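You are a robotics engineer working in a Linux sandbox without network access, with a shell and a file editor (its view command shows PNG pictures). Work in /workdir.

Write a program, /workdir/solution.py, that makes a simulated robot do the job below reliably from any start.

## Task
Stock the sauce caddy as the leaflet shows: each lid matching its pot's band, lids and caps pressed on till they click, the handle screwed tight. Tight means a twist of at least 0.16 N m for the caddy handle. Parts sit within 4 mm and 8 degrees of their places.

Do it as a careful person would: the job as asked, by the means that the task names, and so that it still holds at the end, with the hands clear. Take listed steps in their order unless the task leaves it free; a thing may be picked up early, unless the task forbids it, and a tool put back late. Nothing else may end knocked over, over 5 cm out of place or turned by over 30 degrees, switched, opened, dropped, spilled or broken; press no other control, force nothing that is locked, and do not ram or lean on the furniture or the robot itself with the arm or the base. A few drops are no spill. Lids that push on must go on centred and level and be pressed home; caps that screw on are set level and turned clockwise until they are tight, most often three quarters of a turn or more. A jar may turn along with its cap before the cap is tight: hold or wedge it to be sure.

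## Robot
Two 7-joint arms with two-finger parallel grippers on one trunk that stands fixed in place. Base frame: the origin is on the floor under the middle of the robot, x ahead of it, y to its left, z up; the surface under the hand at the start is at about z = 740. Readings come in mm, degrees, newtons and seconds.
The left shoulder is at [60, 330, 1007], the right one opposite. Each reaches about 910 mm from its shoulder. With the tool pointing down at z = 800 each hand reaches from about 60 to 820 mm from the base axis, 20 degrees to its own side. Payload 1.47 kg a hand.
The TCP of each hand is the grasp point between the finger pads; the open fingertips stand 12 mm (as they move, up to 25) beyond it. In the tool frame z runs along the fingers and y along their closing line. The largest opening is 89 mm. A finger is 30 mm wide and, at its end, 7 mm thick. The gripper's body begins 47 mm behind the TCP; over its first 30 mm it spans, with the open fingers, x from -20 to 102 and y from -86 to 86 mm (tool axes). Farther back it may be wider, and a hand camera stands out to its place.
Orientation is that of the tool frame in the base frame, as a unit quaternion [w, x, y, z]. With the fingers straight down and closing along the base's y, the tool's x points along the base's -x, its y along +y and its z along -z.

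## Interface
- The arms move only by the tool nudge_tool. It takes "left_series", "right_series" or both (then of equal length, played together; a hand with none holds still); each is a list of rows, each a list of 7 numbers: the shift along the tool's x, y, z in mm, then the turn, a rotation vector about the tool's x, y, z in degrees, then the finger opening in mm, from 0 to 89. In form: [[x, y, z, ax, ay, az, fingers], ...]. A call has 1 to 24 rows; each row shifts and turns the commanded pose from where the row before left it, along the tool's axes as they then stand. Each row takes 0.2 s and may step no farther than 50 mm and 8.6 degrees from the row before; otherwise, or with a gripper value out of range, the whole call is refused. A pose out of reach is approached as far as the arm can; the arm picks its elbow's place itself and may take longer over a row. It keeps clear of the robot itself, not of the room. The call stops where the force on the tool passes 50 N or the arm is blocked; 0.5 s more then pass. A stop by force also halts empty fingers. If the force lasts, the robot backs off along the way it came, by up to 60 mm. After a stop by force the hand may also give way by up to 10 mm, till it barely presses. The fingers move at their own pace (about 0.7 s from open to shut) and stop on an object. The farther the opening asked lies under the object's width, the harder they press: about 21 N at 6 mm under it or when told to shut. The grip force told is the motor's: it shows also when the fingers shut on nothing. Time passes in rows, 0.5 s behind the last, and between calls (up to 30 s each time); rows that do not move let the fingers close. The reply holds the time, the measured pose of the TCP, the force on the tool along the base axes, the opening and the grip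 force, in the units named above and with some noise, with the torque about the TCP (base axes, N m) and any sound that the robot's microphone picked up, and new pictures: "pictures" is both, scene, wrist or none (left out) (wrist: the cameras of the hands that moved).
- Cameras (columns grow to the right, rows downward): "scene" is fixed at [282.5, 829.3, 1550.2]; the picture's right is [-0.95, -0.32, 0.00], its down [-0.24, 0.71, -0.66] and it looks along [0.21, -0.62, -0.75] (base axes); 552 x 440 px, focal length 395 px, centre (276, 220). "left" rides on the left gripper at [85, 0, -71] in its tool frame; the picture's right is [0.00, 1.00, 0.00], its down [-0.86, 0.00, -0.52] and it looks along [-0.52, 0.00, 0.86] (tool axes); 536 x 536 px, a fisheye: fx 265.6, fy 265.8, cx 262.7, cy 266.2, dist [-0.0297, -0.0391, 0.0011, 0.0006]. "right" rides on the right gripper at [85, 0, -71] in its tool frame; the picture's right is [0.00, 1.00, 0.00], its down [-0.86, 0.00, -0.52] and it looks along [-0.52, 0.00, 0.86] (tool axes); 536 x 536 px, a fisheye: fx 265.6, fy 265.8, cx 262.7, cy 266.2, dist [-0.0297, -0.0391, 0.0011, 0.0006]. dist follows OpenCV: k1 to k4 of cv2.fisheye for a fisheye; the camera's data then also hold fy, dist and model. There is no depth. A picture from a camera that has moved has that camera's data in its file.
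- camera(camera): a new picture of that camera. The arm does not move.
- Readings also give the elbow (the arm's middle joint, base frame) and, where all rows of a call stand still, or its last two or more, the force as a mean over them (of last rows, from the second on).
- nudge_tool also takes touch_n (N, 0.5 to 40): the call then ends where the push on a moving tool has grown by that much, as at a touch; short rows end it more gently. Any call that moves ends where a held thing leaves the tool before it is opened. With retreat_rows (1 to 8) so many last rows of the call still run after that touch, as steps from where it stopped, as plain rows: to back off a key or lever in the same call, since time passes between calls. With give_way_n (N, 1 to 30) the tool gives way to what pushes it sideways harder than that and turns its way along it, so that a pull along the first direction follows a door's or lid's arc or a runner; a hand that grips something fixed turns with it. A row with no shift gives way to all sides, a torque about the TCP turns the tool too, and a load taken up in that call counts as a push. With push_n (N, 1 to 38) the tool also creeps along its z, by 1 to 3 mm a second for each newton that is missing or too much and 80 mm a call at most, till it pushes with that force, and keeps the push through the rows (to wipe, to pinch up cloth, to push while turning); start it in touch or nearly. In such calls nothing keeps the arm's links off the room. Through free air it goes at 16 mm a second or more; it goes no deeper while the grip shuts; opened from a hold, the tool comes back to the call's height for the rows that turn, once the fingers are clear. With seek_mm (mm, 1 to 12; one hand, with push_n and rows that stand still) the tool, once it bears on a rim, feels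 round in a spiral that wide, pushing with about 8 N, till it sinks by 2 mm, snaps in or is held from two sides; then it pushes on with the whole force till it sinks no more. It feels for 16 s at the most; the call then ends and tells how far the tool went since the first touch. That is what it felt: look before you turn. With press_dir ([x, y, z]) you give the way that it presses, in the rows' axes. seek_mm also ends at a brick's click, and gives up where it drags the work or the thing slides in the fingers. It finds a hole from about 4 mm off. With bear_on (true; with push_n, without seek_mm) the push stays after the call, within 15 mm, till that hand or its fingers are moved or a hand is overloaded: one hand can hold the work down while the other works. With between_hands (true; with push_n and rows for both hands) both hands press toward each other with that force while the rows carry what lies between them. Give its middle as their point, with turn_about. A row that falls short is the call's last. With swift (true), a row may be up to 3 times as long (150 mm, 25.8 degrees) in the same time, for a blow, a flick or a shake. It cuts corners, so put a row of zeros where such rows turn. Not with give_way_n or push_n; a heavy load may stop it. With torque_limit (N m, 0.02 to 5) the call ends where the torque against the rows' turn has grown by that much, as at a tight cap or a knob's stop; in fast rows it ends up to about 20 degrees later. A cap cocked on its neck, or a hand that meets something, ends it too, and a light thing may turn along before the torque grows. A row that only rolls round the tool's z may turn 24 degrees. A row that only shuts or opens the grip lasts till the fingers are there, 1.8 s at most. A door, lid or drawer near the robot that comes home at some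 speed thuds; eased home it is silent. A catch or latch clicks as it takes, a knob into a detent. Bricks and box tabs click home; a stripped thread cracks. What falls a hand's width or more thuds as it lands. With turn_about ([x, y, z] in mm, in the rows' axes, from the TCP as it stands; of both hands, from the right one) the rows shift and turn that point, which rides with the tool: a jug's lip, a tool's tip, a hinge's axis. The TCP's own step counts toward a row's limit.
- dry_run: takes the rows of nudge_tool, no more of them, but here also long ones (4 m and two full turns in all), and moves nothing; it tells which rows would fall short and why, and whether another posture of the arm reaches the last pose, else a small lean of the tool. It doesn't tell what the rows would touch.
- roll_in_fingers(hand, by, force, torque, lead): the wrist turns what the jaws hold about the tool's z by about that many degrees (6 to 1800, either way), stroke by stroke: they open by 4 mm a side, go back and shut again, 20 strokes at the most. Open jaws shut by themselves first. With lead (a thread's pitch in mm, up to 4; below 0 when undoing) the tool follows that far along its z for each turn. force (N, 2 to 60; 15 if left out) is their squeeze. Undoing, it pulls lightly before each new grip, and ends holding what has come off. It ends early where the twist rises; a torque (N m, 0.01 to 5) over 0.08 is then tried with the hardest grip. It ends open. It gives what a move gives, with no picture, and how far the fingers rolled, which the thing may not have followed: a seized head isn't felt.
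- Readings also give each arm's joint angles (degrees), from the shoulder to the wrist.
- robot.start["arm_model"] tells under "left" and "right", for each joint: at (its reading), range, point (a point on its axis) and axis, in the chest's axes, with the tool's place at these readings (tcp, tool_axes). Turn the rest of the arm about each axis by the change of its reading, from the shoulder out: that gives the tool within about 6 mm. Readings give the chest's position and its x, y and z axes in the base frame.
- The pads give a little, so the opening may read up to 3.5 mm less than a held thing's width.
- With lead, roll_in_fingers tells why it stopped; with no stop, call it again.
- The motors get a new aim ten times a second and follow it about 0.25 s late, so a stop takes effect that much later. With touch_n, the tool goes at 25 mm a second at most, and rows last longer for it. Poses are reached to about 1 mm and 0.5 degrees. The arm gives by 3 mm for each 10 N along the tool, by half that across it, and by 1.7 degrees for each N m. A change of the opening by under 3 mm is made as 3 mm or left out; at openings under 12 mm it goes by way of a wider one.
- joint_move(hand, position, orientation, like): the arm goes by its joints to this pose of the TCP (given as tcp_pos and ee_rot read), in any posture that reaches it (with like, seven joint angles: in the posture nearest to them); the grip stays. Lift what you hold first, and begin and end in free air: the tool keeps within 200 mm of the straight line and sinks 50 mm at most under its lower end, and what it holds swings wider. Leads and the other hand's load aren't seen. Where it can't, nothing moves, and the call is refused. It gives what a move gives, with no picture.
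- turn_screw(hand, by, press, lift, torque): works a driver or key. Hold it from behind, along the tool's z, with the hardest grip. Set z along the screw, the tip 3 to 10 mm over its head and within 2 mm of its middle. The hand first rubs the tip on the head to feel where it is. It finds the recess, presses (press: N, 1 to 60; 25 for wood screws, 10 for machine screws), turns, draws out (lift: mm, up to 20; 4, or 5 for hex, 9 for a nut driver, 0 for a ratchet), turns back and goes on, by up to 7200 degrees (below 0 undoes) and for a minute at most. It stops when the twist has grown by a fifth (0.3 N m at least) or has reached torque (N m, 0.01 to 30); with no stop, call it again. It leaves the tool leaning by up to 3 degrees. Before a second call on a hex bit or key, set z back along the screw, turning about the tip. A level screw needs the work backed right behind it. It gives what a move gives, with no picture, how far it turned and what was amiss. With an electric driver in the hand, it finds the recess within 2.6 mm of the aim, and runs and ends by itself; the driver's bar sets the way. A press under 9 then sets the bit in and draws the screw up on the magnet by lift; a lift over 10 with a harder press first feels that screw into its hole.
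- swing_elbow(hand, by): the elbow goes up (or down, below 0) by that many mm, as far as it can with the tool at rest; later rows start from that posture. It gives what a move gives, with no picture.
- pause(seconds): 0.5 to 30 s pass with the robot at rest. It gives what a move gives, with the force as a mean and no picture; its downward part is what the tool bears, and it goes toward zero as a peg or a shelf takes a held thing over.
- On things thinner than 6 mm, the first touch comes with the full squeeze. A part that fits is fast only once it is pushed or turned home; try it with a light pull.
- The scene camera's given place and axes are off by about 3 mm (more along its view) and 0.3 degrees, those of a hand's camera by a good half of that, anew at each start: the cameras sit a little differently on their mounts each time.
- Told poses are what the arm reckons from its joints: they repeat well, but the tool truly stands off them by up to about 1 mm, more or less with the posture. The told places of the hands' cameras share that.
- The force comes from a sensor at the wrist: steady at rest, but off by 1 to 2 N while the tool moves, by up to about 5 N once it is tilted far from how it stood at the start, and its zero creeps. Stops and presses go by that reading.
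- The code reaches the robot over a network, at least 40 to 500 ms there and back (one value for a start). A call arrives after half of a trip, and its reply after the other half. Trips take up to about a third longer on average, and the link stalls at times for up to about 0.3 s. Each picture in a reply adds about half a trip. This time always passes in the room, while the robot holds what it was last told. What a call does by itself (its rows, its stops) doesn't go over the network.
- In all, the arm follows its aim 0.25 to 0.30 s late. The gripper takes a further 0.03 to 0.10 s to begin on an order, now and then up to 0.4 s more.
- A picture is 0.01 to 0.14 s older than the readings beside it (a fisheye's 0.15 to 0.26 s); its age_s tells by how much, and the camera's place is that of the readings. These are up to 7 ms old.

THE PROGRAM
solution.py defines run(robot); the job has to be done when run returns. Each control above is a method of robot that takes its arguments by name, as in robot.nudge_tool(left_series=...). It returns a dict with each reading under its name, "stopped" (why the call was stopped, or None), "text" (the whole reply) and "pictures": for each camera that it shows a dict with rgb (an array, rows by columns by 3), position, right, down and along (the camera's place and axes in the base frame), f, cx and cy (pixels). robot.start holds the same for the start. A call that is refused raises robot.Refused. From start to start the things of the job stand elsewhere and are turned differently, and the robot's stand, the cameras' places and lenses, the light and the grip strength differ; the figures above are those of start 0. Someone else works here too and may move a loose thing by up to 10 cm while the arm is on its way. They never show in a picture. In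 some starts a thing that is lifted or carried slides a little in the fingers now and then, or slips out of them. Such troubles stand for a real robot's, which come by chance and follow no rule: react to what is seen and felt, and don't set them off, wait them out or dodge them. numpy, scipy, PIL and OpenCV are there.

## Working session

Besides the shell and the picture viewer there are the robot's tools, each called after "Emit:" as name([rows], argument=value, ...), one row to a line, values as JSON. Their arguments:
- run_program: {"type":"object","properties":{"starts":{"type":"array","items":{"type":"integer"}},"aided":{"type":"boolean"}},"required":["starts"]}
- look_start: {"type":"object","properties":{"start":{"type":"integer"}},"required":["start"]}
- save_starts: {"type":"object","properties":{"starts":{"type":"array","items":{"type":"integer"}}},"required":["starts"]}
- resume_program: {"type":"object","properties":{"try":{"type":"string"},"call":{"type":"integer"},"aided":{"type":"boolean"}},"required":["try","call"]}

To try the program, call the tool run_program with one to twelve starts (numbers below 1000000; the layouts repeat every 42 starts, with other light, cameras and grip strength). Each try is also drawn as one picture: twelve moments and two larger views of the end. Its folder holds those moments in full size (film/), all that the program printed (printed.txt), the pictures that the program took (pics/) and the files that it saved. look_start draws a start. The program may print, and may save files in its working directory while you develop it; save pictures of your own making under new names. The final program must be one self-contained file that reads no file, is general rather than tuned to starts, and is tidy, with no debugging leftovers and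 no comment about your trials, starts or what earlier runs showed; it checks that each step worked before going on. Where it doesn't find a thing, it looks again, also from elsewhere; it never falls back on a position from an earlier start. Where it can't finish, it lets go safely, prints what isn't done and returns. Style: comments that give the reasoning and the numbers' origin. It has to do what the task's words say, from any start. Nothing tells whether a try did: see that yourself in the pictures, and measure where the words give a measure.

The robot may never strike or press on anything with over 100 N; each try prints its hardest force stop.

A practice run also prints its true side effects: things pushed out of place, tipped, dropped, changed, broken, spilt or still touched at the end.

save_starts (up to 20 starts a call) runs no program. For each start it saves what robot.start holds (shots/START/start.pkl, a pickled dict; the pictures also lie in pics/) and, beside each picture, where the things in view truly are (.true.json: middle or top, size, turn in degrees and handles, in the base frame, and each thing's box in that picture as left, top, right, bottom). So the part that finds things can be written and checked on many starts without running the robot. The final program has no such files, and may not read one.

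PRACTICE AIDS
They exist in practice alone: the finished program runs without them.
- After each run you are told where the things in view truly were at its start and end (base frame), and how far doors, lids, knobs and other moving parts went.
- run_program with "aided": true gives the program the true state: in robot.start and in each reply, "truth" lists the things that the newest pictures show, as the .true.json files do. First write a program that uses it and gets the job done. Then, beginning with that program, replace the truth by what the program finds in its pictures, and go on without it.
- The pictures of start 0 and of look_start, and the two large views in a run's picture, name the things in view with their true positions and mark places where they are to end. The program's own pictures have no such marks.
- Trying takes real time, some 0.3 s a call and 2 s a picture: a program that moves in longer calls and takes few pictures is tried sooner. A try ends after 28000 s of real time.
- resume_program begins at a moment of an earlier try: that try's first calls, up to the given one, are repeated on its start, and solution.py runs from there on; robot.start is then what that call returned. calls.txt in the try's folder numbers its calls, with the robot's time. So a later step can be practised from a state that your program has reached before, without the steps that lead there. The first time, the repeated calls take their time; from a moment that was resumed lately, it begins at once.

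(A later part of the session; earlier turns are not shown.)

```bash
cd /workdir && ls && cat src/30_match.py && cat dv.py && cat t39.py
```

```text
build.py
chk.py
dev
dv.py
e1.py
ed.py
ends.py
final_candidate.py
geo.py
lay
lg.sh
lib0.py
log.txt
mkres.py
mont.py
ok.sh
ov.py
pics
runs
shots
solution.py
src
src_038
src_041
src_044
st.py
start0
survey_prog.py
sv
t1.py
t10.py
t11.py
t12.py
t13.py
t14.out
t14.py
t15.py
t2.py
t20.py
t21.py
t22.py
t23.py
t24.py
t25.py
t26.py
t27.py
t28.py
t29.py
t29_0.pkl
t29_1.pkl
t3.py
t30.py
t31.py
t32.py
t33.py
t34.py
t35.py
t36.py
t37.py
t38.py
t39.py
t4.py
t40.py
t5.py
t6.py
t7.py
t8.py
t9.py
tab.py
tab2.py
v
# ---------------------------------------------------------------- finding a part

Sighting = namedtuple("Sighting", "score foot axis")
SEEN, SURE = 0.2, 0.36  # bare table scores about 0.1, a look-alike up to 0.3, and the right part 0.3 to 0.75


class Matcher:
    """Fits one part to a few views. A ground, where one is given, is a function that tells the height
    of what lies under some points; the part is then taken to rest on it."""

    def __init__(self, part, views, others=()):
        self.shape, self.views, self.layers = part.shape, views, []
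        self.random = np.random.default_rng(0)
        self.standing = [UP, -UP] if self.shape is CAP else [UP]  # a cap looks quite different on its head
        for view in views:
            free = view.free_of(other for other in others
                                if norm(other.middle - view.eye) < norm(part.middle - view.eye))
            layers = np.dstack([view.likeness(rgb) for rgb in part.colours] + [free])
            if self.shape is POT:  # only the chopped contents are grainy, which tells a pot from its lid
                layers[..., 2] *= 0.4 + 0.8 * unpack(view.grain)
            else:
                layers[..., 0] *= 1.1 - 0.8 * unpack(view.grain)
            self.layers.append((layers, free))

    def score(self, feet, axes, blur=0.0):
        """0 to 1 for each pose: a third each for the right colours inside its outline, for their
        ending at the outline, and for edges that run along it. Blur (0 to 1) forgives a few pixels."""
        sums = np.zeros((4, len(feet)))
        for view, (layers, _) in zip(self.views, self.layers):
            near = 1 / norm(feet + axes * self.shape.height / 2 - view.eye) ** 2
            points, area, skins = self.shape.surface(feet, axes, view.eye)
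            seen = sample(layers, view.project(points))
            sums[0] += near * np.sum(area * seen[..., -1] * seen[:, np.arange(len(skins)), skins], 1)
            sums[1] += near * np.sum(area * (0.1 + 0.9 * seen[..., -1]), 1)
            edges = self.shape.edges(feet, axes, view.eye)
            pixels, normals, scale = view.trace(edges.points, edges.along, edges.over)
            behind, ahead = (sample(layers, pixels + side * (1.5 + 2 * blur) * normals) for side in (-1, 1))
            rows, (cos, sin) = np.arange(len(pixels)), normals.T
            change = ((behind - ahead)[rows, edges.behind] * (edges.behind != CLEAR)
                      + (ahead - behind)[rows, edges.ahead] * (edges.ahead != CLEAR))
            doubled = np.array([cos * cos - sin * sin, 2 * cos * sin])
            line = np.sum(sample(view.lines, pixels).reshape(-1, 2, 2).T * doubled[:, None], 0)
            value = np.minimum(change, 1) + [1 - blur, blur] @ line * np.where(edges.behind == edges.ahead, 1.6, 1)
            length = edges.length * scale * norm(edges.points - view.eye)
            free = behind[:, -1] * ahead[:, -1]
            sums[2] += near * np.bincount(edges.pose, length * free * value, len(feet))
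            sums[3] += near * np.bincount(edges.pose, length * (0.1 + 0.9 * free), len(feet))
        return (sums[0] / (sums[1] + 1e-9) + sums[2] / (sums[3] + 1e-9)) / 3

    def climb(self, middles, axes, ground=None, keep=5, shift=(5, 5, 5), lean=15, rounds=9):
        """Random ascent in shrinking steps (mm and degrees) from the best few of the
        given poses. Returns where each ended, the best first."""
        half = self.shape.height / 2

        def judge(middles, axes, blur):
            feet = middles - axes * half
            if ground:
                shell = self.shape.shell(feet, axes)
                feet[:, 2] += (ground(shell) - shell[..., 2]).max(1)
            return self.score(feet, axes, blur), feet + axes * half

        scores, middles = judge(middles, axes, 1)
        chosen = []
        for i in np.argsort(-scores):
            if len(chosen) < keep and all(norm(middles[i] - middles[j]) > 3 * shift[0] or angle(axes[i], axes[j]) > 40
                                          for j in chosen):
                chosen.append(i)
        middles, axes, brood = middles[chosen], axes[chosen], 24
        for size in np.geomspace(1, 0.12, rounds):
            noise = self.random.normal(size=(2, len(chosen), brood, 3)) * size
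            noise[:, :, 0] = 0
            noise[1, :, :brood // 3] = 0
            axes = unit(axes[:, None] + np.radians(lean) * noise[1]).reshape(-1, 3)
            scores, middles = judge((middles[:, None] + noise[0] * shift).reshape(-1, 3), axes, size)
            best = scores.reshape(-1, brood).argmax(1) + brood * np.arange(len(chosen))
            scores, middles, axes = scores[best], middles[best], axes[best]
        return [Sighting(scores[i], middles[i] - axes[i] * half, axes[i]) for i in np.argsort(-scores)]

    def blobs(self, grid, likely, count):
        """Points of a level grid where the views show a patch of one of the part's colours, so many for each."""
        total, weights = 0, 1e-14
        for view, (layers, _) in zip(self.views, self.layers):
            seen = sample(layers, view.project(grid))
            weight = seen[..., -1:] / norm(grid - view.eye)[..., None] ** 4
            total, weights = total + weight * seen[..., :-1], weights + weight
        spots, width = [], 0.5 * self.shape.radius / norm(grid[1, 0] - grid[0, 0])
        for patch in np.moveaxis(total / weights, -1, 0)[::-1]:
            blob = (gaussian_filter(patch, width) - 0.8 * gaussian_filter(patch, 2.5 * width)) * likely(grid)
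            peaks = (blob == cv2.dilate(blob, np.ones((13, 13), np.uint8))) & (blob > 1.25 / count * blob.max())
            spots += [spot for spot in grid[peaks][np.argsort(-blob[peaks])[:count]]
                      if all(norm(spot - other) > 15 for other in spots)]
        return spots

    def poses_at(self, spot):
        """Middles and axes of the ways in which the part could stand, lean or lie at a spot."""
        slim = self.shape.height > 4 * self.shape.radius
        lying = level(np.arange(0, 360, 12 if slim else 30))
        axes = np.concatenate([self.standing * 3, lying, unit(lying[::2] + UP)])
        along = np.linspace(-0.42, 0.42, 5 if slim else 3) * self.shape.height
        middles = spot + along[:, None, None] * axes + self.random.normal(size=(len(along), len(axes), 3)) * 2
        return middles.reshape(-1, 3), np.tile(axes, (len(along), 1))

    def polish(self, foot, axis, shift=(5, 5, 2), lean=5):
        """Least squares on the edges, to a fraction of a pixel; shift and lean tell how far the pose may be off."""
        start, sideways, change = (foot, axis), np.array(across(axis)), np.zeros(5)
        prior = np.diag(1 / np.array([*shift, lean, lean]) ** 2)
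        half = self.shape.height / 2
        for reach in (3, 2.5, 2, 2):
            rows = []
            for view, (_, free) in zip(self.views, self.layers):
                edges = self.shape.edges(foot[None], axis[None], view.eye, exact=True)
                pixels, normals, scale = view.trace(edges.points, edges.along, edges.over)
                found, weight = view.seek_edges(pixels, normals, reach, free)
                arms = edges.points - foot - axis * half
                moves = [*np.eye(3), *(np.cross(np.radians(np.cross(axis, way)), arms) for way in sideways)]
                ends = [view.project(edges.points + move) for move in moves] + [found]
                rows.append([np.sum((end - pixels) * normals, 1) for end in ends]
                            + [weight * np.minimum(1, edges.length * scale / 4)])
            *slopes, miss, weight = np.concatenate(rows, 1)
            slopes, step = np.array(slopes), np.zeros(5)
            for _ in range(6):
                trust = weight / (1 + ((miss - step @ slopes) / (reach / 3)) ** 2)
                step = np.linalg.solve(slopes * trust @ slopes.T + prior, slopes * trust @ miss - prior @ change)
            change += step
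            axis = unit(start[1] + np.radians(change[3:]) @ sideways)
            foot = start[0] + change[:3] + (start[1] - axis) * half
        return Sighting(self.score(foot[None], axis[None])[0], foot, axis)


def hollow_up(cap, views):
    """Whether a standing cap shows its hollow. That is about a third as bright as the brim, while a top is even."""
    face = cap.middle + cap.axis * np.sign(cap.axis[2]) * cap.shape.height / 2
    rays = level(np.arange(0, 360, 15))[:, :2] @ np.array(across(cap.axis))
    inside, brim = (np.array([32 * sample(view.image, view.project(face + radius * rays)).mean(1) + 10
                              for view in views]) for radius in (8, 11.3))
    return np.median(inside / brim) < 0.75


def steel_lead(shaker, matcher):
    """Above 0 where a fallen shaker's steel cap is at the end taken for its top. Steel can look as white as
    the salt, but it mirrors the room, while the body looks the same all along. The cap begins 17 mm from the middle."""
    rays = level(np.arange(0, 360, 10))[:, :2] @ np.array(across(shaker.axis))
    points = shaker.middle + 15 * rays[:, None, None] + np.outer([1, -1], [9, 22, 25])[..., None] * shaker.axis
    steps = []
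    for view, (_, free) in zip(matcher.views, matcher.layers):
        pixels = view.project(points[rays @ unit(view.eye - shaker.middle) > 0.4])
        body, ends = np.split(32 * sample(view.image, pixels), [1], 2)
        steps.append(contrast(ends - body, body.mean(-1)).mean(2)[sample(free, pixels).min((1, 2)) > 0.5])
    steps = np.concatenate(steps)
    return np.median(steps[:, 0] - steps[:, 1]) if len(steps) else 0


def plane_grid(low, high, height, cell):
    x, y = np.meshgrid(np.arange(low[0], high[0], cell), np.arange(low[1], high[1], cell), indexing="ij")
    return np.stack([x, y, np.full(x.shape, height)], -1)


def nearest_views(views, point, count):
    """The views that show the surroundings of a point best and from closest by."""
    around = point + 30 * level(np.arange(0, 360, 45))
    costs = [norm(view.eye - point) - 600 * sample(view.free, view.project(around)).mean() for view in views]
    return [views[i] for i in np.argsort(costs)[:count]]
# dev helpers
import subprocess,glob,pickle,time,sys,os
os.environ.setdefault('OMP_NUM_THREADS','1'); os.environ.setdefault('OPENBLAS_NUM_THREADS','1')
for _f in sorted(glob.glob('/workdir/src/*.py')): exec(compile(open(_f).read(),_f,'exec'))
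from mont import mont
np.set_printoptions(precision=2,suppress=True,linewidth=200)
def SV(pic,m=np.array([0,1,0,0,0,0.])):
    tool=np.array([pic[k] for k in('right','down','along')]).T@View.AXES
    return View(pic,pic['position']-tool@View.PLACE,89,m)
def shape_of(n): return LID if 'lid' in n else POT if 'pot' in n else CAP if 'cap' in n else CRUET if 'cruet' in n else SHAKER if 'shaker' in n else HANDLE
def untone(t):
    m=np.exp(t[2]); d=t[0]/.707; e=t[1]/.408; b=(3-e)/3; return np.round(m*np.array([(3-b+d)/2,(3-b-d)/2,b])).astype(int)
def draw(v,shape,foot,axis,size=440,text=''):
    e=shape.edges(foot[None],axis[None],v.eye,True); m=e.length>0; px,n,_=v.trace(e.points[m],e.along[m],e.over[m])
    c=(px.min(0)+px.max(0))/2; r=(px.max(0)-px.min(0)).max()/2*1.15+8; s=size/2/r
    im=cv2.warpAffine((255*(v.picture['rgb']/255)**.7).astype(np.uint8),np.array([[s,0,size/2-s*c[0]],[0,s,size/2-s*c[1]]]),(size,size),flags=cv2.INTER_CUBIC)
    for p,d in zip((px-c)*s+size/2,n):
        cv2.circle(im,tuple(np.round(p).astype(int)),1 if size>200 else 0,(0,255,255),-1)
    if text: cv2.putText(im,text,(2,12),0,.42,(255,255,255),1)
    return im
TN={'orange pot lid':'carrot lid','green pot lid':'celery lid','white pot lid':'onion lid','yellow pot lid':'garlic lid','red pot lid':'tomato lid','brown pot lid':'walnut lid','small salt shaker':'salt shaker','small pepper shaker':'pepper shaker'}
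def UV(d):
    if 'rgb' not in d['pic']: d['pic']['rgb']=cv2.imread(d['file'])[...,::-1].copy()
    tool=np.array([d['pic'][k] for k in('right','down','along')]).T@View.AXES
    m=np.r_[tool.T@(d['eye']-d['p'])-View.PLACE,turn_vector(View.AXES.T@d['axes']@tool)]
    return View(d['pic'],d['p'],d['w'],m)
def load(f):
    D=pickle.load(open(f,'rb')); sc=Scene(); sc.caddy,sc.leaflet,*sc.mats=[Slab(*b) for b in D['slabs']]; sc.set_mats(*sc.mats)
    for p in sc.parts:
        if p.name in D['close']: c=D['close'][p.name]; p.foot,p.axis=c['foot'],c['axis']
    D['T']={TN.get(t['name'],t['name']):t for t in D['truth'] or []}
    return D,sc
def rec(run):
    R,P=pickle.load(open(glob.glob(f'/workdir/runs/{run}*/rec.pkl')[0],'rb'))
    F=sorted(glob.glob(glob.glob(f'/workdir/runs/{run}*/')[0]+'pics/*t.png'),key=lambda f:int(os.path.basename(f).split('_')[0])); F=F[2*('_survey' not in open(glob.glob(f'/workdir/runs/{run}*/solution.py')[0]).read()):]
    for p in P: p['file']=F[p['file']] if p['file']<len(F) else None
    return R,P
def scene_of(st):
    sc=Scene(); sc.caddy,sc.leaflet,*sc.mats=[Slab(*b) for b in st['slabs']]; sc.set_mats(*sc.mats)
    for p in sc.parts: p.score,p.foot,p.axis,p.done=st['parts'][p.name]
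    sc.by={p.name:p for p in sc.parts}
    return sc
def crop(v,pt,r,size=400):
    c=v.project(np.array(pt,float)); s=size/2/r
    return cv2.warpAffine((255*(v.picture['rgb']/255)**.7).astype(np.uint8),np.array([[s,0,size/2-s*c[0]],[0,s,size/2-s*c[1]]]),(size,size),flags=cv2.INTER_CUBIC)
class Fake:
    Refused=KeyError
    def __init__(s,n,verbose=True): s.start=pickle.load(open(f'/workdir/shots/{n%42}/start.pkl','rb')); s.r=dict(s.start,stopped=None); s.v=verbose; s.arms={}; s.log=[]
    def joint_move(s,hand,position,like,orientation):
        if s.v: print('J',hand,np.array(position).round(),np.array(like).round())
        s.log.append((hand,np.array(s.r[hand+'_joint angles']),np.array(like)))
        s.r.update({hand+'_tcp_pos':position,hand+'_ee_rot':orientation,hand+'_joint angles':like}); return s.r
    def nudge_tool(s,**k):
        hand='left' if 'left_series' in k else 'right'; p=np.array(s.r[hand+'_tcp_pos']); R=Rotation.from_quat(np.roll(s.r[hand+'_ee_rot'],-1)).as_matrix()
        for r in k[hand+'_series']: p=p+R@r[:3]; R=R@Rotation.from_rotvec(r[3:6],degrees=True).as_matrix()
        j=s.arms[hand].chain.solve(p,R)[0][0]
        if s.v: print('L',hand,p.round(),j.round())
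        s.r.update({hand+'_tcp_pos':p,hand+'_ee_rot':np.roll(Rotation.from_matrix(R).as_quat(),1),hand+'_joint angles':j}); return s.r
def fake(n,sc,v=True):
    f=Fake(n,v); f.arms={h:Arm(f,h,sc) for h in('left','right')}; return f,list(f.arms.values())
from dv import *
import json
R='/workdir/runs/044_start840034'
F=sorted(glob.glob(R+'/pics/*t.png'),key=lambda f:int(os.path.basename(f).split('_')[0]))
def V(f,w=89):
    p=json.load(open(f[:-3]+'json')); p={k:np.array(v) if isinstance(v,list) else v for k,v in p.items()}; p['rgb']=cv2.imread(f)[...,::-1].copy()
    tool=np.array([p[k] for k in('right','down','along')]).T@View.AXES
    return View(p,p['position']-tool@View.PLACE,w,np.zeros(6))
if __name__=='__main__':
    S=[f for f in F if 470<=int(os.path.basename(f).split('_')[0])<=590]
    print(' '.join(f"{os.path.basename(f)[:-4]}{V(f).tcp.astype(int)}" for f in S))
    ims=[crop(V(F[-1]),(508,66,790),45,330)]
    cv2.imwrite('v/a.png',np.hstack(ims)[...,::-1])
```

```bash
cd /workdir && cat src/40_scene.py
```

```text
# ---------------------------------------------------------------- the table and what stands on it


class Slab:
    """A box: a mat, the caddy's plate or the leaflet."""

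    def __init__(self, middle, axes, half):
        self.middle, self.axes, self.half = np.array(middle, float), axes, np.array(half, float)

    def local(self, points):
        return (points - self.middle) @ self.axes

    def world(self, points):
        return self.middle + np.asarray(points, float) @ self.axes.T

    def distance(self, points):
        out = np.abs(self.local(points)) - self.half
        return norm(np.maximum(out, 0)) + np.minimum(out.max(-1), 0)

    def covers(self, points, margin=0.0):
        return np.all(np.abs(self.local(points)[..., :2]) < self.half[:2] + margin, -1)


def caddy_at(x, y, yaw):
    return Slab((x, y, (TABLE + PLATE) / 2), turn(UP, yaw), (150, 108, (PLATE - TABLE) / 2))


def mat_at(x, y, yaw):
    return Slab((x, y, (TABLE + MAT) / 2), turn(UP, yaw), (160, 125, (MAT - TABLE) / 2))


def leaflet_at(x, y, yaw):
    """The leaflet, from the middle of its lower edge: 310 by 405 mm, leaning back by 31 degrees."""
    axes = turn(UP, yaw) @ turn(level(90), 31 - 90)
    return Slab(np.array([x, y, TABLE + 5]) + 155 * axes[:, 0], axes, (155, 203, 4))


def overhead(views, images, grid):
    """The views' images blended on a grid of points; the nearest camera counts most."""
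    weights = [sample(view.free, view.project(grid)) / (norm(grid - view.eye) / 300) ** 6 for view in views]
    total = sum(weight * sample(image, view.project(grid)) for view, image, weight in zip(views, images, weights))
    return (total / (sum(weights) + 1e-4)).astype(np.float32)


def find_board(views, board_at, guess, rgb):
    """Fits a mat or the leaflet, starting far and wide around a guess (x, y, yaw). Sun and shade shift
    their colours, but all along its rim such a board is less red than the wood beside it."""
    redness = [cv2.GaussianBlur(view.tones[..., 0], (0, 0), 1) for view in views]
    half = board_at(*guess).half * [1, 1, 0]
    rim = np.array([point for t in np.linspace(-0.9, 0.9, 12) for side in (-1, 1)
                    for point in ((t, side, 0), (side, t, 0))])
    random, best = np.random.default_rng(0), np.array(guess, float)
    for size in np.geomspace(1, 0.02, 14):
        poses = np.vstack([best, best + random.normal(size=(120, 3)) * [60, 60, 12] * size])
        probes = rim * half + np.array([-1, 1])[:, None, None] * np.trunc(rim) * (1.5 + 60 * size)
        points = np.array([board_at(*pose).world(probes) for pose in poses])
        total, weights = np.zeros((len(poses), len(rim))), 1e-3
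        for view, image in zip(views, redness):
            pixels = view.project(points)
            inside, outside = sample(image, pixels).transpose(1, 0, 2)
            weight = sample(view.free, pixels).min(1) / (norm(points[:, 0] - view.eye) / 300) ** 4
            total += weight * np.tanh((outside - inside) / 0.25) * (np.abs(inside - tone(rgb)[0] - 0.02) < 0.13)
            weights += weight
        scores = np.mean(total / weights, 1)
        best = poses[scores.argmax()]
    return board_at(*best) if scores.max() > 0.08 else None


class Scene:
    """What is known of the things on the table."""

    def __init__(self):
        self.parts = parts_in_order()
        self.holes = [part for part in self.parts if part.shape in (POT, SHAKER, CRUET)]
        self.caddy, self.leaflet, self.table, self.shelf, self.mats = None, None, None, None, []

    def set_mats(self, left, right):
        """The mats lie along the table's edge, 40 mm from it. The table ends 160 mm beside the right
        one, where a shelf stands by the wall. It is 770 mm deep."""
        frame = mat_at(*right.middle[:2], heading(left.middle - right.middle) - 90)
        self.mats = [left, right]
        self.table = Slab(frame.world((170, 360, 0)), frame.axes, (370, 645, 0))
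        self.shelf = Slab(frame.world((480, -590, 0)), frame.axes, (200, 300, 360))

    def others(self, *left_out):
        return [part for part in self.parts if part.foot is not None and part not in left_out]

    def loose(self):
        return [part for part in self.parts if not part.done]

    def top_of(self, part):
        """What shows of a part from above: its lid or cap, once that is on."""
        return next((other for other in self.parts if other.base is part and other.done), part)

    def seat(self, part):
        """Where the part's foot belongs."""
        under = part.base.foot if part.base else self.caddy.world(part.place)
        return np.append(under[:2], SEATS[part.shape].rest)

    def in_place(self, part):
        return norm(part.foot - self.seat(part)) < 4 and angle(part.axis, UP) < 8

    def move_caddy(self, caddy):
        """Takes a newer fit of the caddy; what is in it goes along."""
        for part in self.parts:
            if part.done:
                part.foot = caddy.world(self.caddy.local(part.foot))
        self.caddy = caddy

    def ground(self, points):
        """The height of table, mat, caddy or stocked part under the points. Their edges are known to about 2 mm."""
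        height = np.full(points.shape[:-1], TABLE)
        for mat in self.mats:
            height[mat.covers(points, -1)] = MAT
        inside = self.caddy.covers(points, -1)
        local = self.caddy.local(points[inside])[:, :2]
        in_hole = np.any([norm(local - part.place[:2]) < part.shape.radius + 4 for part in self.holes], 0)
        height[inside] = np.where(in_hole, HOLE_FLOOR, PLATE)
        for part in self.parts:
            if part.done and len(local):
                z, r = part.shape.wall[::-1].T
                top = np.interp(norm(local - part.place[:2]) + 2, np.maximum.accumulate(r), z, right=-np.inf)
                height[inside] = np.maximum(height[inside], part.foot[2] + top)
        return height

    def search_caddy(self, views):
        """Tries every place and turn of the caddy's pattern: dark holes, or the parts that fill them."""
        cell, low, high = 4, (100, -400), (950, 550)
        brightness, marks = None, []
        for part in self.holes:
            top = self.top_of(part)
            if part.done:
                grid = plane_grid(low, high, top.foot[2] + 0.85 * top.shape.height, cell)
                mark = overhead(views, [view.likeness(top.colours[top.shape.skins[-1]]) for view in views], grid)
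            else:
                if brightness is None:
                    grid = plane_grid(low, high, PLATE, cell)
                    brightness = overhead(views, [view.tones[..., 2] for view in views], grid)
                mark = -brightness
            radius = part.shape.radius / cell
            ring = np.abs(np.hypot(*np.mgrid[-10:11, -10:11]) - radius - 2) < 0.7
            mark = gaussian_filter(mark, 0.4 * radius) - percentile_filter(mark, 75, footprint=ring)
            marks.append(np.clip(mark, 0, 0.6))
        trials = []
        for yaw in np.arange(0, 360, 2):
            total = sum(np.roll(mark, -np.round(turn(UP, yaw) @ part.place / cell)[:2].astype(int), (0, 1))
                        for part, mark in zip(self.holes, marks))
            trials.append((total.max(), *(low + cell * np.array(np.unravel_index(total.argmax(), total.shape))), yaw))
        _, x, y, yaw = max(trials)
        if sum(part.done for part in self.holes) > 3:
            return self.fit_caddy(views, self.fit_stocked(views, (x, y, yaw)))
        # Half a turn changes little but the size of two holes, so the edges have to decide.
        return max((self.fit_caddy(views, caddy_at(x, y, yaw + flip)) for flip in (0, 180)), key=lambda fit: fit[0])

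    def fit_stocked(self, views, best):
        """Refines the caddy's x, y and yaw by the parts that stand in it."""
        matchers = {top: Matcher(top, views) for top in map(self.top_of, self.holes) if top.done}
        random = np.random.default_rng(0)
        for size in np.geomspace(1, 0.05, 10):
            poses = np.vstack([best, best + random.normal(size=(40, 3)) * [4, 4, 2] * size])
            scores = 0
            for top, matcher in matchers.items():
                feet = np.array([[*caddy_at(*pose).world(top.place)[:2], top.foot[2]] for pose in poses])
                scores += matcher.score(feet, np.tile(UP, (len(feet), 1)), size)
            best = poses[scores.argmax()]
        return caddy_at(*best)

    def fit_caddy(self, views, caddy, mount=None, focus=None):
        """Fits the rims of the empty holes and of the stud's flange, and with them the camera's mount where
        one is given; the rim of the part in focus counts most. Returns the share of the rims in view
        that agree, the caddy and the mount."""
        rays = level(np.arange(0, 360, 10))
        owners = [part for part in self.loose() if not part.base]
        centres = [part.place + (RIMS[part.shape][1] - caddy.middle[2]) * UP for part in owners]
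        centres = np.repeat(centres, len(rays), 0)
        spokes = np.concatenate([RIMS[part.shape][0] * rays for part in owners])
        on_hole = np.repeat([part in self.holes for part in owners], len(rays))
        counts = np.repeat([1 if focus in (None, part) else 0.25 for part in owners], len(rays))
        start = np.array([*caddy.middle[:2], heading(caddy.axes[:, 0]), *(() if mount is None else mount)])
        spread = np.array([20, 20, 3, 2, 2, 2, 0.3, 0.3, 0.3])[:len(start)]
        frees = [view.free_of(self.others()) for view in views]

        def misses(state, edges):
            if mount is not None:
                for view in views:
                    view.remount(state[3:])
            world = caddy_at(*state[:3]).world(centres) + spokes
            return np.array([np.sum((view.project(world) - found) * normals, 1)
                             for view, (normals, found) in zip(views, edges)])

        state = start
        for reach in (8, 5, 3, 2):
            caddy, edges, weights, visible = caddy_at(*state[:3]), [], [], []
            for view, free in zip(views, frees):
                pixels, normals, _ = view.trace(caddy.world(centres) + spokes, np.cross(UP, unit(spokes)), spokes)
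                found, weight = view.seek_edges(pixels, normals, reach, free, on_hole)
                edges.append((normals, found))
                weights.append(weight * counts)
                visible.append(sample(free, pixels) * counts)
            state = least_squares(lambda x: np.append(3 * misses(x, edges) * weights, (x - start) / spread),
                                  state, loss="cauchy", f_scale=reach / 2, max_nfev=12).x
        agree = np.sum((np.abs(misses(state, edges)) < 1) * (np.array(weights) > 0) * counts) / (np.sum(visible) + 3)
        return agree, caddy_at(*state[:3]), state[3:]

    def candidates(self, part, views, around, reach):
        """The best fit of a part at each patch of its colours in a square."""
        grid = plane_grid(around - reach, around + reach, MAT + min(part.shape.radius, 0.8 * part.shape.height), 3)
        grid = grid[self._likely(grid).any(1)]
        found = []
        count = 15 if part.proven or part.doubted else 5  # a stray part may show poorly, on wood or in shade
        for spot in Matcher(part, views).blobs(grid, self._likely, count) if views and len(grid) > 1 else []:
            matcher = Matcher(part, nearest_views(views, spot, 3))
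            _, foot, axis = matcher.climb(*matcher.poses_at(spot), self.ground, keep=3, rounds=7)[0]
            middle = foot + axis * part.shape.height / 2
            axes = np.array([axis, *matcher.standing])
            score, foot, axis = matcher.climb(np.array([middle] * len(axes)), axes, self.ground, rounds=7)[0]
            shown = sum(sample(view.free, view.project(part.shape.shell(foot, axis))).mean() for view in matcher.views)
            found.append(Sighting(score * min(1, 0.4 + 0.3 * shown) * self._likely(middle[None])[0] ** 0.3, foot, axis))
        return found

    def identify(self, parts, views, around, reach, least):
        """Gives each of these parts one of its candidates with at least that score, so that no two
        share a thing and the scores add up best. Returns the parts that got none."""
        found, stud = [], self.seat(self.parts[-1])
        for row, part in enumerate(parts):
            for score, foot, axis in self.candidates(part, views, around, reach):
                middle = foot + axis * part.shape.height / 2
                taken = any(other.shape.distance(middle, other.foot, other.axis) < 0 for other in self.others(*parts))
                if not taken and not (part.shape is CAP and norm(middle - stud) < 14):  # its brass looks like a cap
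                    score *= 0.5 ** sum(norm(middle - place) < 20 for place in part.doubted)
                    found.append((Sighting(score, foot, axis), middle, row))
        things, scores = [], {}
        for sighting, middle, row in sorted(found, key=lambda entry: -entry[0].score):
            same = [norm((centre - middle)[:2]) < 22 or parts[kind].shape.distance(middle, *best[1:]) < 0
                    for best, centre, kind in things]
            if not any(same):
                things.append((sighting, middle, row))
            scores.setdefault((row, np.argmax(same + [True])), sighting)
        table = np.zeros((len(parts), len(things) + len(parts)))
        for key, sighting in scores.items():
            table[key] = sighting.score - least
        missing = []
        for part, key in zip(parts, zip(*linear_sum_assignment(table, maximize=True))):
            if table[key] > 0:
                part.score, part.foot, part.axis = scores[key]
            else:
                missing.append(part)
        return missing

    def refit(self, part, views, thorough):
        """Fits a part anew where it was last seen, if thorough in every attitude. Tells whether it is still there."""
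        matcher = Matcher(part, views, self.others(part))
        half = part.shape.height / 2
        best = Sighting(0, part.foot, part.axis)
        for _ in range(1 + thorough):
            middle = best.foot + best.axis * half
            found = matcher.climb(middle[None], best.axis[None], self.ground)
            if thorough:
                found += matcher.climb(*matcher.poses_at(middle), self.ground, keep=6)[:3]
            fits = [best] + [matcher.polish(*pose) for _, *pose in found]
            best = max(fits, key=lambda fit: fit.score + 0.02 * (abs(fit.axis[2]) > 0.99))
        if thorough:  # it may lean on another loose thing, higher than the ground would have it
            _, *pose = matcher.climb(best.foot[None] + best.axis * half, best.axis[None], rounds=16)[0]
            aloft = matcher.polish(*pose)
            best = aloft if aloft.score > best.score + 0.03 else best
        if best.score < max(SEEN, 0.6 * part.score, 0.45 * part.proven):
            return False
        part.score, foot, axis = best
        for upright in matcher.standing:
            if angle(axis, upright) < 6:
                foot, axis = foot + (axis - upright) * half, upright
        shell = part.shape.shell(foot, axis)
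        sunk = (self.ground(shell) - shell[:, 2]).max()
        foot = foot + UP * sunk * (abs(sunk) < 3)
        _, part.foot, part.axis = matcher.polish(foot, axis, shift=(3, 3, 0.01), lean=0.01)
        if part.base:  # the outline of a lid or cap does not tell its ends apart
            if part.shape is CAP and abs(part.axis[2]) > 0.7:
                part.laid = -UP if hollow_up(part, views) else UP
            if part.axis @ part.laid < -0.5:
                part.swap_ends()
        return True

    def _likely(self, points):
        """How readily a patch of colour counts as a part: not on the leaflet, the shelf or the floor.
        The caddy's holes look much like the dark parts."""
        local = self.leaflet.local(points)
        behind_leaflet = (local[..., 2] < 0) & (np.abs(local[..., 1]) < self.leaflet.half[1])
        in_the_open = self.table.covers(points) & ~behind_leaflet & ~self.shelf.covers(points, 60)
        return in_the_open * np.where(self.ground(points) == HOLE_FLOOR, 0.3, 1)

    def clearance(self, points, *left_out):
        """For each of a stack of point sets: its least distance from the surfaces, and from the things on them."""
        local = self.leaflet.local(points)  # its prop fills the room behind it; 8 mm for the error of the fit
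        things = np.maximum(np.abs(local[..., 1]) - self.leaflet.half[1] - 5, local[..., 2])
        things = np.maximum(things, local[..., 0] - self.leaflet.half[0]) - 8
        if self.shelf:
            things = np.minimum(things, self.shelf.distance(points))
        surfaces, is_low = points[..., 2] - PLATE, points[..., 2] < CRUISE + 50
        low = points[is_low]
        surfaces[is_low] = np.min([low[:, 2] - TABLE] + [slab.distance(low) for slab in self.mats + [self.caddy]], 0)
        gaps = things[is_low]
        for mat in self.mats[1:]:  # the right mat carries a small peg
            gaps = np.minimum(gaps, norm(low - mat.world((120, 0, 9))) - 8)
        for part in self.others(*left_out):
            near = np.flatnonzero(np.abs(low[:, 1] - part.middle[1]) < part.shape.size + 30)
            near = near[norm(low[near] - part.middle) < part.shape.size + 30]
            gaps[near] = np.minimum(gaps[near], part.shape.distance(low[near], part.foot, part.axis))
        things[is_low] = gaps
        return surfaces.min(-1), things.min(-1)
```

```bash
cd /workdir && cat dev/log.py dev/shk.py; cat t40.py; ls runs | tail -30; for r in 21 33 63 75 840034 36; do ls runs/045_start$r | head -20; done
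```

```text
import pickle,time,zlib
np.set_printoptions(precision=1,suppress=True,linewidth=200)
_REC=[];_T0=time.time();_TR={}
_TN={'orange pot lid':'carrot lid','green pot lid':'celery lid','white pot lid':'onion lid','yellow pot lid':'garlic lid','red pot lid':'tomato lid','brown pot lid':'walnut lid','small salt shaker':'salt shaker','small pepper shaker':'pepper shaker'}
_N=[0,0];_PICS=[];_S=[None]
def _pack(v):
    if not hasattr(v,'n'): v.n=len(_PICS); _PICS.append(dict(file=v._f,pic={k:x for k,x in v.picture.items() if k!='rgb'},p=v.tcp,w=v._w,eye=v.eye,axes=v.axes))
    return v.n
def _wrap(cls,name):
    def deco(f):
        orig=getattr(cls,name); setattr(cls,name,lambda self,*a,**k:f(orig,self,*a,**k))
    return deco
def _state(sc): return dict(slabs=[(b.middle,b.axes,b.half) for b in [sc.caddy,sc.leaflet]+sc.mats],parts={p.name:(p.score,p.foot,p.axis,p.done) for p in sc.parts})
def _tr(p):
    t=_TR.get(p.name)
    return '' if t is None or p.foot is None else f" err {p.middle-t['centre']} ttilt {t['tilt']}"
@_wrap(View,'__init__')
def _(o,s,pic,tcp,w,m): s._w=w; o(s,pic,tcp,w,m)
@_wrap(Arm,'view')
def _(o,s): v=o(s); v._f=_N[1]-1; return v
@_wrap(Arm,'note')
def _(o,s,r):
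    _N[0]+=r is not s.robot.start; _N[1]+=r is not s.robot.start and bool(r.get('pictures'))
    for t in r.get('truth') or []: _TR[_TN.get(t['name'],t['name'])]=t
    x=o(s,r)
    if r.get('heard'): print('      heard',r['heard'],'#',_N[0])
    if x and 'as much as was asked' not in x: print('      STOP #',_N[0],x)
    return x
@_wrap(Arm,'play')
def _(o,s,rows,**k):
    x=o(s,rows,**k); g=_S[0] and _S[0].grip
    if set(k)-{'pictures'} or norm(s.force)>4:
        print('      ',','.join(k),'stop' if x else '', 'tcp',s.pos,'foot',g and s.pos+s.rot@g.foot,'F',s.force,'T',(s.torque*100).round(),'w',s.width)
        if 'seek_mm' in k: print('      ',[l for l in s.reply['text'].split('\n') if not l.startswith(('left','right','chest','time'))])
    return x
@_wrap(Arm,'call')
def _(o,s,c,**k):
    j,p=s.joints,s.pos; x=o(s,c,**k)
    if 'like' in k and (x or np.abs(s.joints-k['like']).max()>15): print('      JOINT',s.name,p.round(),j.round(),'->',np.round(k['position']),np.round(k['like']),x or s.joints.round())
    return x
@_wrap(Scene,'refit')
def _(o,s,p,views,th):
    st=_state(s); old=p.middle,p.score; x=o(s,p,views,th)
    if th or not x:
        _REC.append(('refit',p.name,[_pack(v) for v in views],st,(p.foot,p.axis),_TR.get(p.name)))
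        print(f'   refit[{len(_REC)-1}] {p.name} {x} {old[1]:.2f}->{p.score:.2f} foot {p.foot} tilt {angle(p.axis,UP):.0f} moved {norm(p.middle-old[0]):.1f}'+_tr(p))
    return x
@_wrap(Scene,'identify')
def _(o,s,parts,views,*a):
    _REC.append(('identify',[p.name for p in parts],[_pack(v) for v in views],_state(s),a[:2])); x=o(s,parts,views,*a)
    if not parts: return x
    print(f'   identify[{len(_REC)-1}]','; '.join(f'{p.name} {p.score:.2f} {None if p.foot is None else p.middle.astype(int)} {angle(p.axis,UP):.0f}' for p in parts),'MISSING' if x else '',*[p.name for p in x]); return x
@_wrap(Planner,'next_hop')
def _(o,s):
    h=o(s)
    if not h: _REC.append(('nohop',s.part.name,0,_state(s.scene))); print(f'   NOHOP[{len(_REC)-1}]'); return h
    print(f'   hop {h.arm.name} slant {90+heading(h.grip.axis[::2]):.0f} w {h.grip.width:.0f} foot {h.grip.foot} lean {angle(h.take[:,2],-UP):.0f}->{angle(h.leave[:,2],-UP):.0f} to',h.target and (h.target.foot,h.target.axis)); return h
@_wrap(Stocker,'pick')
def _(o,s,p,*h):
    o(s,p,*h); print('   picked',s.grip.foot,f'{90+heading(s.grip.axis[::2]):.1f} w',s.grip.width)
@_wrap(Matcher,'polish')
def _(o,s,f,a,**k):
    r=o(s,f,a,**k)
    if len(s.views)<3: print(f'        polish n{len(s.views)} {r.score:.2f} d {r.foot-f} a {angle(a,r.axis):.1f}')
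    return r
@_wrap(Stocker,'check_grip')
def _(o,s,p):
    arm=s.arm; g=s.grip; v=o(s,p); t=_TR.get(p.name); _REC.append(('grip',p.name,[_pack(v)],tuple(g),tuple(s.grip),t))
    print(f'   grip[{len(_REC)-1}] d {s.grip.foot-g.foot} da {np.degrees(s.grip.axis-g.axis)}',t and arm.pos+arm.rot@(s.grip.foot+s.grip.axis*p.shape.height/2)-t['centre'] if t else ''); return v
@_wrap(Scene,'fit_caddy')
def _(o,s,*a,**k):
    r=o(s,*a,**k); print(f'        caddy {r[0]:.2f}',r[1].middle[:2],f'{heading(r[1].axes[:,0]):.2f}',r[2].round(2).tolist() or ''); return r
@_wrap(Stocker,'aim')
def _(o,s,*a):
    p,views=a[-2:]; b=s.scene.seat(p); _REC.append(('aim',p.name,[_pack(v) for v in views],_state(s.scene),tuple(s.grip))); r=o(s,*a); print(f'   aim[{len(_REC)-1}]',r,'d',r-b,_tr(p.base) if p.base else ''); return r
@_wrap(Stocker,'glance')
def _(o,s,p):
    st=_state(s.scene); f=p.foot; x=o(s,p); _REC.append(('glance',p.name,[_pack(s.arm.view())],st)); print(f'   glance[{len(_REC)-1}]',x,p.foot-f,_tr(p)); return x
@_wrap(Stocker,'drag')
def _(o,s,p): print('   DRAG'); o(s,p)
@_wrap(Stocker,'find_caddy')
def _(o,s): c=s.scene.caddy; o(s); print('   FINDCADDY',s.scene.caddy.middle-c.middle,angle(c.axes[:,0],s.scene.caddy.axes[:,0]))
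@_wrap(Stocker,'screw')
def _(o,s,p):
    r=s.arm.robot; f=r.roll_in_fingers
    def g(**k): x=f(**k); print('   rolled',x.get('fingers rolled'),x[k['hand']+'_tcp_pos']); return x
    r.roll_in_fingers=g; o(s,p)
@_wrap(Stocker,'stock')
def _(o,s,p,*a):
    _S[0]=s; print(f'== {p.name} call {_N[0]} t {time.time()-_T0:.0f} cpu {time.process_time():.0f}')
    _REC.append(('stock',p.name,_N[0],_state(s.scene),[a.mount for a in s.arms])); return o(s,p,*a)
_run=run
_print=print
_LOG=open('log.txt','w')
def print(*a):
    _print(*a,file=_LOG,flush=True)
    if not str(a[0]).startswith((' ','==')): _print(*[str(x)[:110] for x in a])
def run(robot):
    try: _run(robot)
    finally:
        pickle.dump((_REC,_PICS),open('rec.pkl','wb')); print('END',_N[0],time.time()-_T0,time.process_time())
def _run(robot):
    s=Stocker(robot); _S[0]=s; sc=s.scene; rng=np.random.default_rng(int(robot.start['left_tcp_pos'][0]*10))
    s.first_look(); views=[v for a in s.arms[::-1] for v in s.calibrate(a)+s.sweep(a)]; x,y,_=sc.caddy.middle
    sc.set_mats(*[find_board(views,mat_at,(x-20,y+310*a.side,0),TEAL) for a in s.arms]); sc.identify(sc.parts,views,sc.caddy.middle,700,0.6*SEEN)
    for p in sc.parts:
        if p.shape is not SHAKER: continue
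        for i in range(5 if 'salt' in p.name else 3):
            try:
                s.part=p
                if not s.locate(p): break
                pl=Planner(sc,s.arms,p); here=pl.options(Pose(p.foot,p.axis),pl.grips)
                poses=pl.stopovers(level(rng.uniform(0,360,5)),3)
                for a in level(rng.uniform(0,360,3)):
                    m=sc.caddy.world((rng.uniform(-70,70),38,0)); m[2]=PLATE+15.7
                    if i%2: poses.insert(0,Pose(m-sc.caddy.axes[:,0]*33*np.sign(a[0]),sc.caddy.axes[:,0]*np.sign(a[0])))
                h=next(filter(None,(pl._hop(here,pl.options(q,pl.grips),q) for q in poses)),None)
                if not h or i==(4 if 'salt' in p.name else 2): break
                s.pick(p,h.arm,h.grip,h.take); s.set_down(p,h.target,h.leave)
            except Trouble as t: print('  T',t); s.recover()
from t39 import *
G={int(os.path.basename(f).split('_')[0]):f for f in F}
ims=[crop(V(G[n]),pt,r,300) for n,pt,r in [(533,(443,380,785),60),(546,(443,375,775),60),(548,(443,375,775),60),(550,(443,375,775),60),(556,(435,368,775),80),(562,(510,60,895),90),(564,(510,60,815),90),(570,(508,66,785),60)]]
cv2.imwrite('v/a.png',np.vstack([np.hstack(ims[:4]),np.hstack(ims[4:])])[...,::-1])
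039_start630017
039_start630020
041_start630002
041_start630023
041_start630026
041_start630029
041_start630032
041_start630036
041_start630041
042_start630041
043_start840001
043_start840004
043_start840007
043_start840010
043_start840013
043_start840016
043_start840019
044_start840022
044_start840025
044_start840028
044_start840031
044_start840034
044_start840037
044_start840040
045_start21
045_start33
045_start36
045_start63
045_start75
045_start840034
calls.txt
film
film.png
log.txt
pics
printed.txt
rec.pkl
solution.py
calls.txt
film
film.png
log.txt
pics
printed.txt
rec.pkl
solution.py
calls.txt
film
film.png
log.txt
pics
printed.txt
rec.pkl
solution.py
calls.txt
film
film.png
log.txt
pics
printed.txt
rec.pkl
solution.py
calls.txt
film
film.png
log.txt
pics
printed.txt
rec.pkl
solution.py
calls.txt
film
film.png
log.txt
pics
printed.txt
rec.pkl
solution.py
```

```bash
cd /workdir && cat src/15_parts.py src/70_job.py
```

```text
class Part:
    """A loose part: what it looks like, where it belongs and where it was last seen."""

    def __init__(self, name, shape, colours, place, base=None):
        self.name, self.shape, self.colours = name, shape, colours
        self.place = np.array([*place, 0.0])  # in the caddy's frame, whose x runs along its long side
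        self.base = base  # the pot or cruet that a lid or cap goes on
        self.score, self.foot, self.axis = 0, None, UP
        self.proven = 0  # its score when the fingers last found it where it was seen
        self.laid = UP  # its axis when it last left the fingers
        self.doubted = []  # places where something else may have been taken for it
        self.blocked = []  # tool poses in which the fingers met something on their way to it
        self.done = False

    @property
    def middle(self):
        return self.foot + self.axis * self.shape.height / 2

    def forget(self, place):
        self.foot, self.doubted = None, self.doubted + [place]

    def swap_ends(self):
        self.foot, self.axis = self.foot + self.axis * self.shape.height, -self.axis


def parts_in_order():
    """The leaflet's steps and its plan of the caddy. Colours are medians taken from pictures."""
    pots, lids, cruets, caps = [], [], [], []
    for name, place, glass, band, contents, lid in (
            ("carrot", (-111, -72), (139, 88, 68), (160, 80, 35), (178, 81, 28), (188, 95, 34)),
            ("celery", (-37, -72), (95, 112, 76), (42, 85, 45), (104, 134, 63), (43, 104, 53)),
            ("onion", (37, -72), (125, 125, 120), (130, 131, 134), (156, 152, 143), (185, 186, 189)),
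            ("garlic", (111, -72), (131, 120, 82), (150, 130, 38), (159, 141, 83), (195, 165, 36)),
            ("tomato", (-111, 2), (112, 60, 63), (120, 32, 30), (145, 35, 34), (152, 29, 29)),
            ("walnut", (111, 2), (79, 64, 55), (67, 50, 38), (95, 65, 42), (92, 62, 46))):
        pots.append(Part(name + " pot", POT, (glass, band, contents), place))
        lids.append(Part(name + " lid", LID, (lid,), place, pots[-1]))
    steel = (115, 115, 119)
    shakers = [Part("salt shaker", SHAKER, ((125, 128, 125), steel), (-45, 74)),
               Part("pepper shaker", SHAKER, ((23, 27, 26), steel), (45, 74))]
    for name, place, glass, cap in (("oil", (-111, 74), (130, 110, 26), (175, 135, 55)),
                                    ("vinegar", (111, 74), (47, 23, 27), (32, 33, 35))):
        cruets.append(Part(name + " cruet", CRUET, (glass,), place))
        caps.append(Part(name + " cap", CAP, (cap, 0.3 * np.array(cap) + 4), place, cruets[-1]))
    return pots + lids + shakers + cruets + caps + [Part("handle", HANDLE, ((68, 47, 38), (125, 92, 28)), (0, 2))]
# ---------------------------------------------------------------- looking around


class Lookout:
    """Moves the hand cameras about and keeps the scene up to date."""

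    def __init__(self, robot):
        self.scene = Scene()
        self.arms = [Arm(robot, name, self.scene) for name in ("left", "right")]

    def use(self, arm):
        """Gives one arm the table."""
        for other in self.arms:
            if other is not arm:
                other.park()
        return arm

    def nearest_arm(self, point):
        return min(self.arms, key=lambda arm: norm(arm.chain.shoulder - point))

    def views_of(self, arm, target, distance, bearings, slope=0.7):
        """Pictures of a point from these sides, 35 degrees off the vertical unless the slope says
        otherwise. A bearing of 0 is the side away from the shoulder."""
        views = []
        for bearing in bearings:
            pose = arm.viewpoint(target, distance, UP + slope * level(heading(target - arm.chain.shoulder) + bearing))
            try:
                if pose:
                    self.use(arm).travel(*pose)
                    if arm.opening < OPEN:  # shut fingers would hide the middle of the picture
                        arm.set_fingers(OPEN)
                    views.append(arm.look())
            except Trouble as trouble:
                print(f"A view was left out: {trouble}")
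        return views

    def first_look(self):
        """Finds caddy and leaflet from above the leaflet's top, where the hands can meet nothing."""
        scene, views = self.scene, [arm.view() for arm in self.arms]
        for arm in self.arms:
            arm.line(np.append(arm.pos[:2], max(arm.pos[2], HIGH)), arm.rot)
        for x, y in ((520, 220), (400, 150), (620, 330)):
            for arm in sorted(self.arms, key=lambda arm: arm.pos[1] * arm.side):
                arm.cross(np.array([x, y * arm.side, HIGH + 10]), turn(UP, 75 * arm.side) @ DOWN)
                views.append(arm.look())
            agreement, scene.caddy, _ = scene.search_caddy(views)
            scene.leaflet = find_board(views, leaflet_at, (*scene.caddy.middle[:2] + [220, 0], 0), PAPER)
            if agreement > 0.5 and scene.leaflet:
                break
        if agreement < 0.2 or not scene.leaflet:  # before the cameras are calibrated, half of the rims may disagree
            raise Trouble("the caddy and its leaflet were not found")

    def calibrate(self, arm):
        """The caddy's holes, seen from four sides and two distances, tell how the camera sits on its mount."""
        scene = self.scene
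        for shift in (0, 30, 60):
            way = (scene.caddy.middle - arm.chain.shoulder) * [1, 1, 0]
            target = scene.caddy.middle - unit(way) * np.clip(norm(way) - 590, 0, 110)
            views = self.views_of(arm, target, 300, (shift - 135, shift + 45))
            views += self.views_of(arm, target, 225, (shift + 135, shift - 45))
            if views:
                agreement, caddy, mount = scene.fit_caddy(views, scene.caddy, arm.mount)
                if agreement > 0.65:
                    arm.mount, scene.caddy = mount, caddy
                    return views
                scene.caddy = scene.search_caddy(views)[1]
        raise Trouble("the caddy's holes were not seen clearly")

    def find_caddy(self):
        """Makes sure of the caddy's place after a step has gone wrong: it is as loose as the parts."""
        scene = self.scene
        for distance, bearings in ((260, (-120, 120)), (330, (-90, 180, 90))):
            middle = scene.caddy.middle
            views = self.views_of(self.nearest_arm(middle), middle, distance, bearings, slope=0.4)
            agreement, caddy, _ = scene.search_caddy(views) if views else (0, None, None)
            if agreement > 0.5:
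                scene.move_caddy(caddy)
                return

    def sweep(self, arm, ahead=0, aside=0):
        """Pictures from straight above that cover this arm's mat and a hand's length around it."""
        spots = [(x, 200) for x in (-150, -30, 90, 200)] + [(x, 390) for x in (200, 90, -30, -150)]
        return [view for x, y in spots for view in self.views_of(
            arm, self.scene.caddy.middle + [x + ahead, (y + aside) * arm.side, 0], 235, [0], slope=0)]

    def survey(self):
        """Finds everything, and looks closer at what was hard to tell, since the hands have to keep clear of all."""
        scene = self.scene
        self.first_look()
        views = [view for arm in self.arms[::-1] for view in self.calibrate(arm) + self.sweep(arm)]
        x, y, _ = scene.caddy.middle
        scene.leaflet = find_board(views, leaflet_at, (x + 220, y, 0), PAPER) or scene.leaflet
        mats = []
        for arm in self.arms:
            guess = (x - 20, y + 310 * arm.side, 0)
            mats.append(find_board(views, mat_at, guess, TEAL)
                        or find_board(self.sweep(arm, 0, 60), mat_at, guess, TEAL))
        if not all(mats):
            raise Trouble("a mat was not found")
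        scene.set_mats(*mats)
        scene.identify(scene.parts, views, scene.caddy.middle, 700, 0.6 * SEEN)
        for part in scene.parts:
            if part.score < SURE:
                self.locate(part)

    def search_table(self, offset):
        """Identifies all loose parts anew. An offset takes the cameras farther out, where a part may have rolled."""
        scene, views = self.scene, []
        for arm in self.arms:
            views += self.views_of(arm, scene.caddy.middle, 260, (-120, 120), slope=0.4)
            views += self.sweep(arm, 2 * offset, offset)
        return scene.identify(scene.loose(), views, scene.caddy.middle, 800, 0.6 * SEEN)

    def locate(self, part, attempts=7):
        """Looks at a part from three sides, which also shows its neighbours. Where it is not, it is
        sought around there and then all over the table. Tells whether it was found."""
        scene = self.scene
        for attempt in range(attempts):
            if part.foot is None and part in self.search_table((20, 0, 50, 100)[attempt % 4]):
                continue
            spot = part.middle
            views = self.views_of(self.nearest_arm(spot), spot, 220, np.array([-120, 0, 120]) + 25 * attempt)
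            lost = [other for other in scene.others() if not other.done and norm(other.middle - spot) < 110
                    and not (views and scene.refit(other, views, other is part))]
            missing = scene.identify(lost, views, spot, 220, 0.8 * SURE)
            if part not in lost:
                return True
            if part in missing or attempt % 3 == 2:
                part.forget(spot)
        return False

    def seek_better(self, part):
        """A thing that looked little like the part may be something else. It is kept unless another is found."""
        seen = part.score, part.foot, part.axis
        part.forget(part.middle)
        if not self.locate(part, attempts=2):
            part.score, part.foot, part.axis = seen
```

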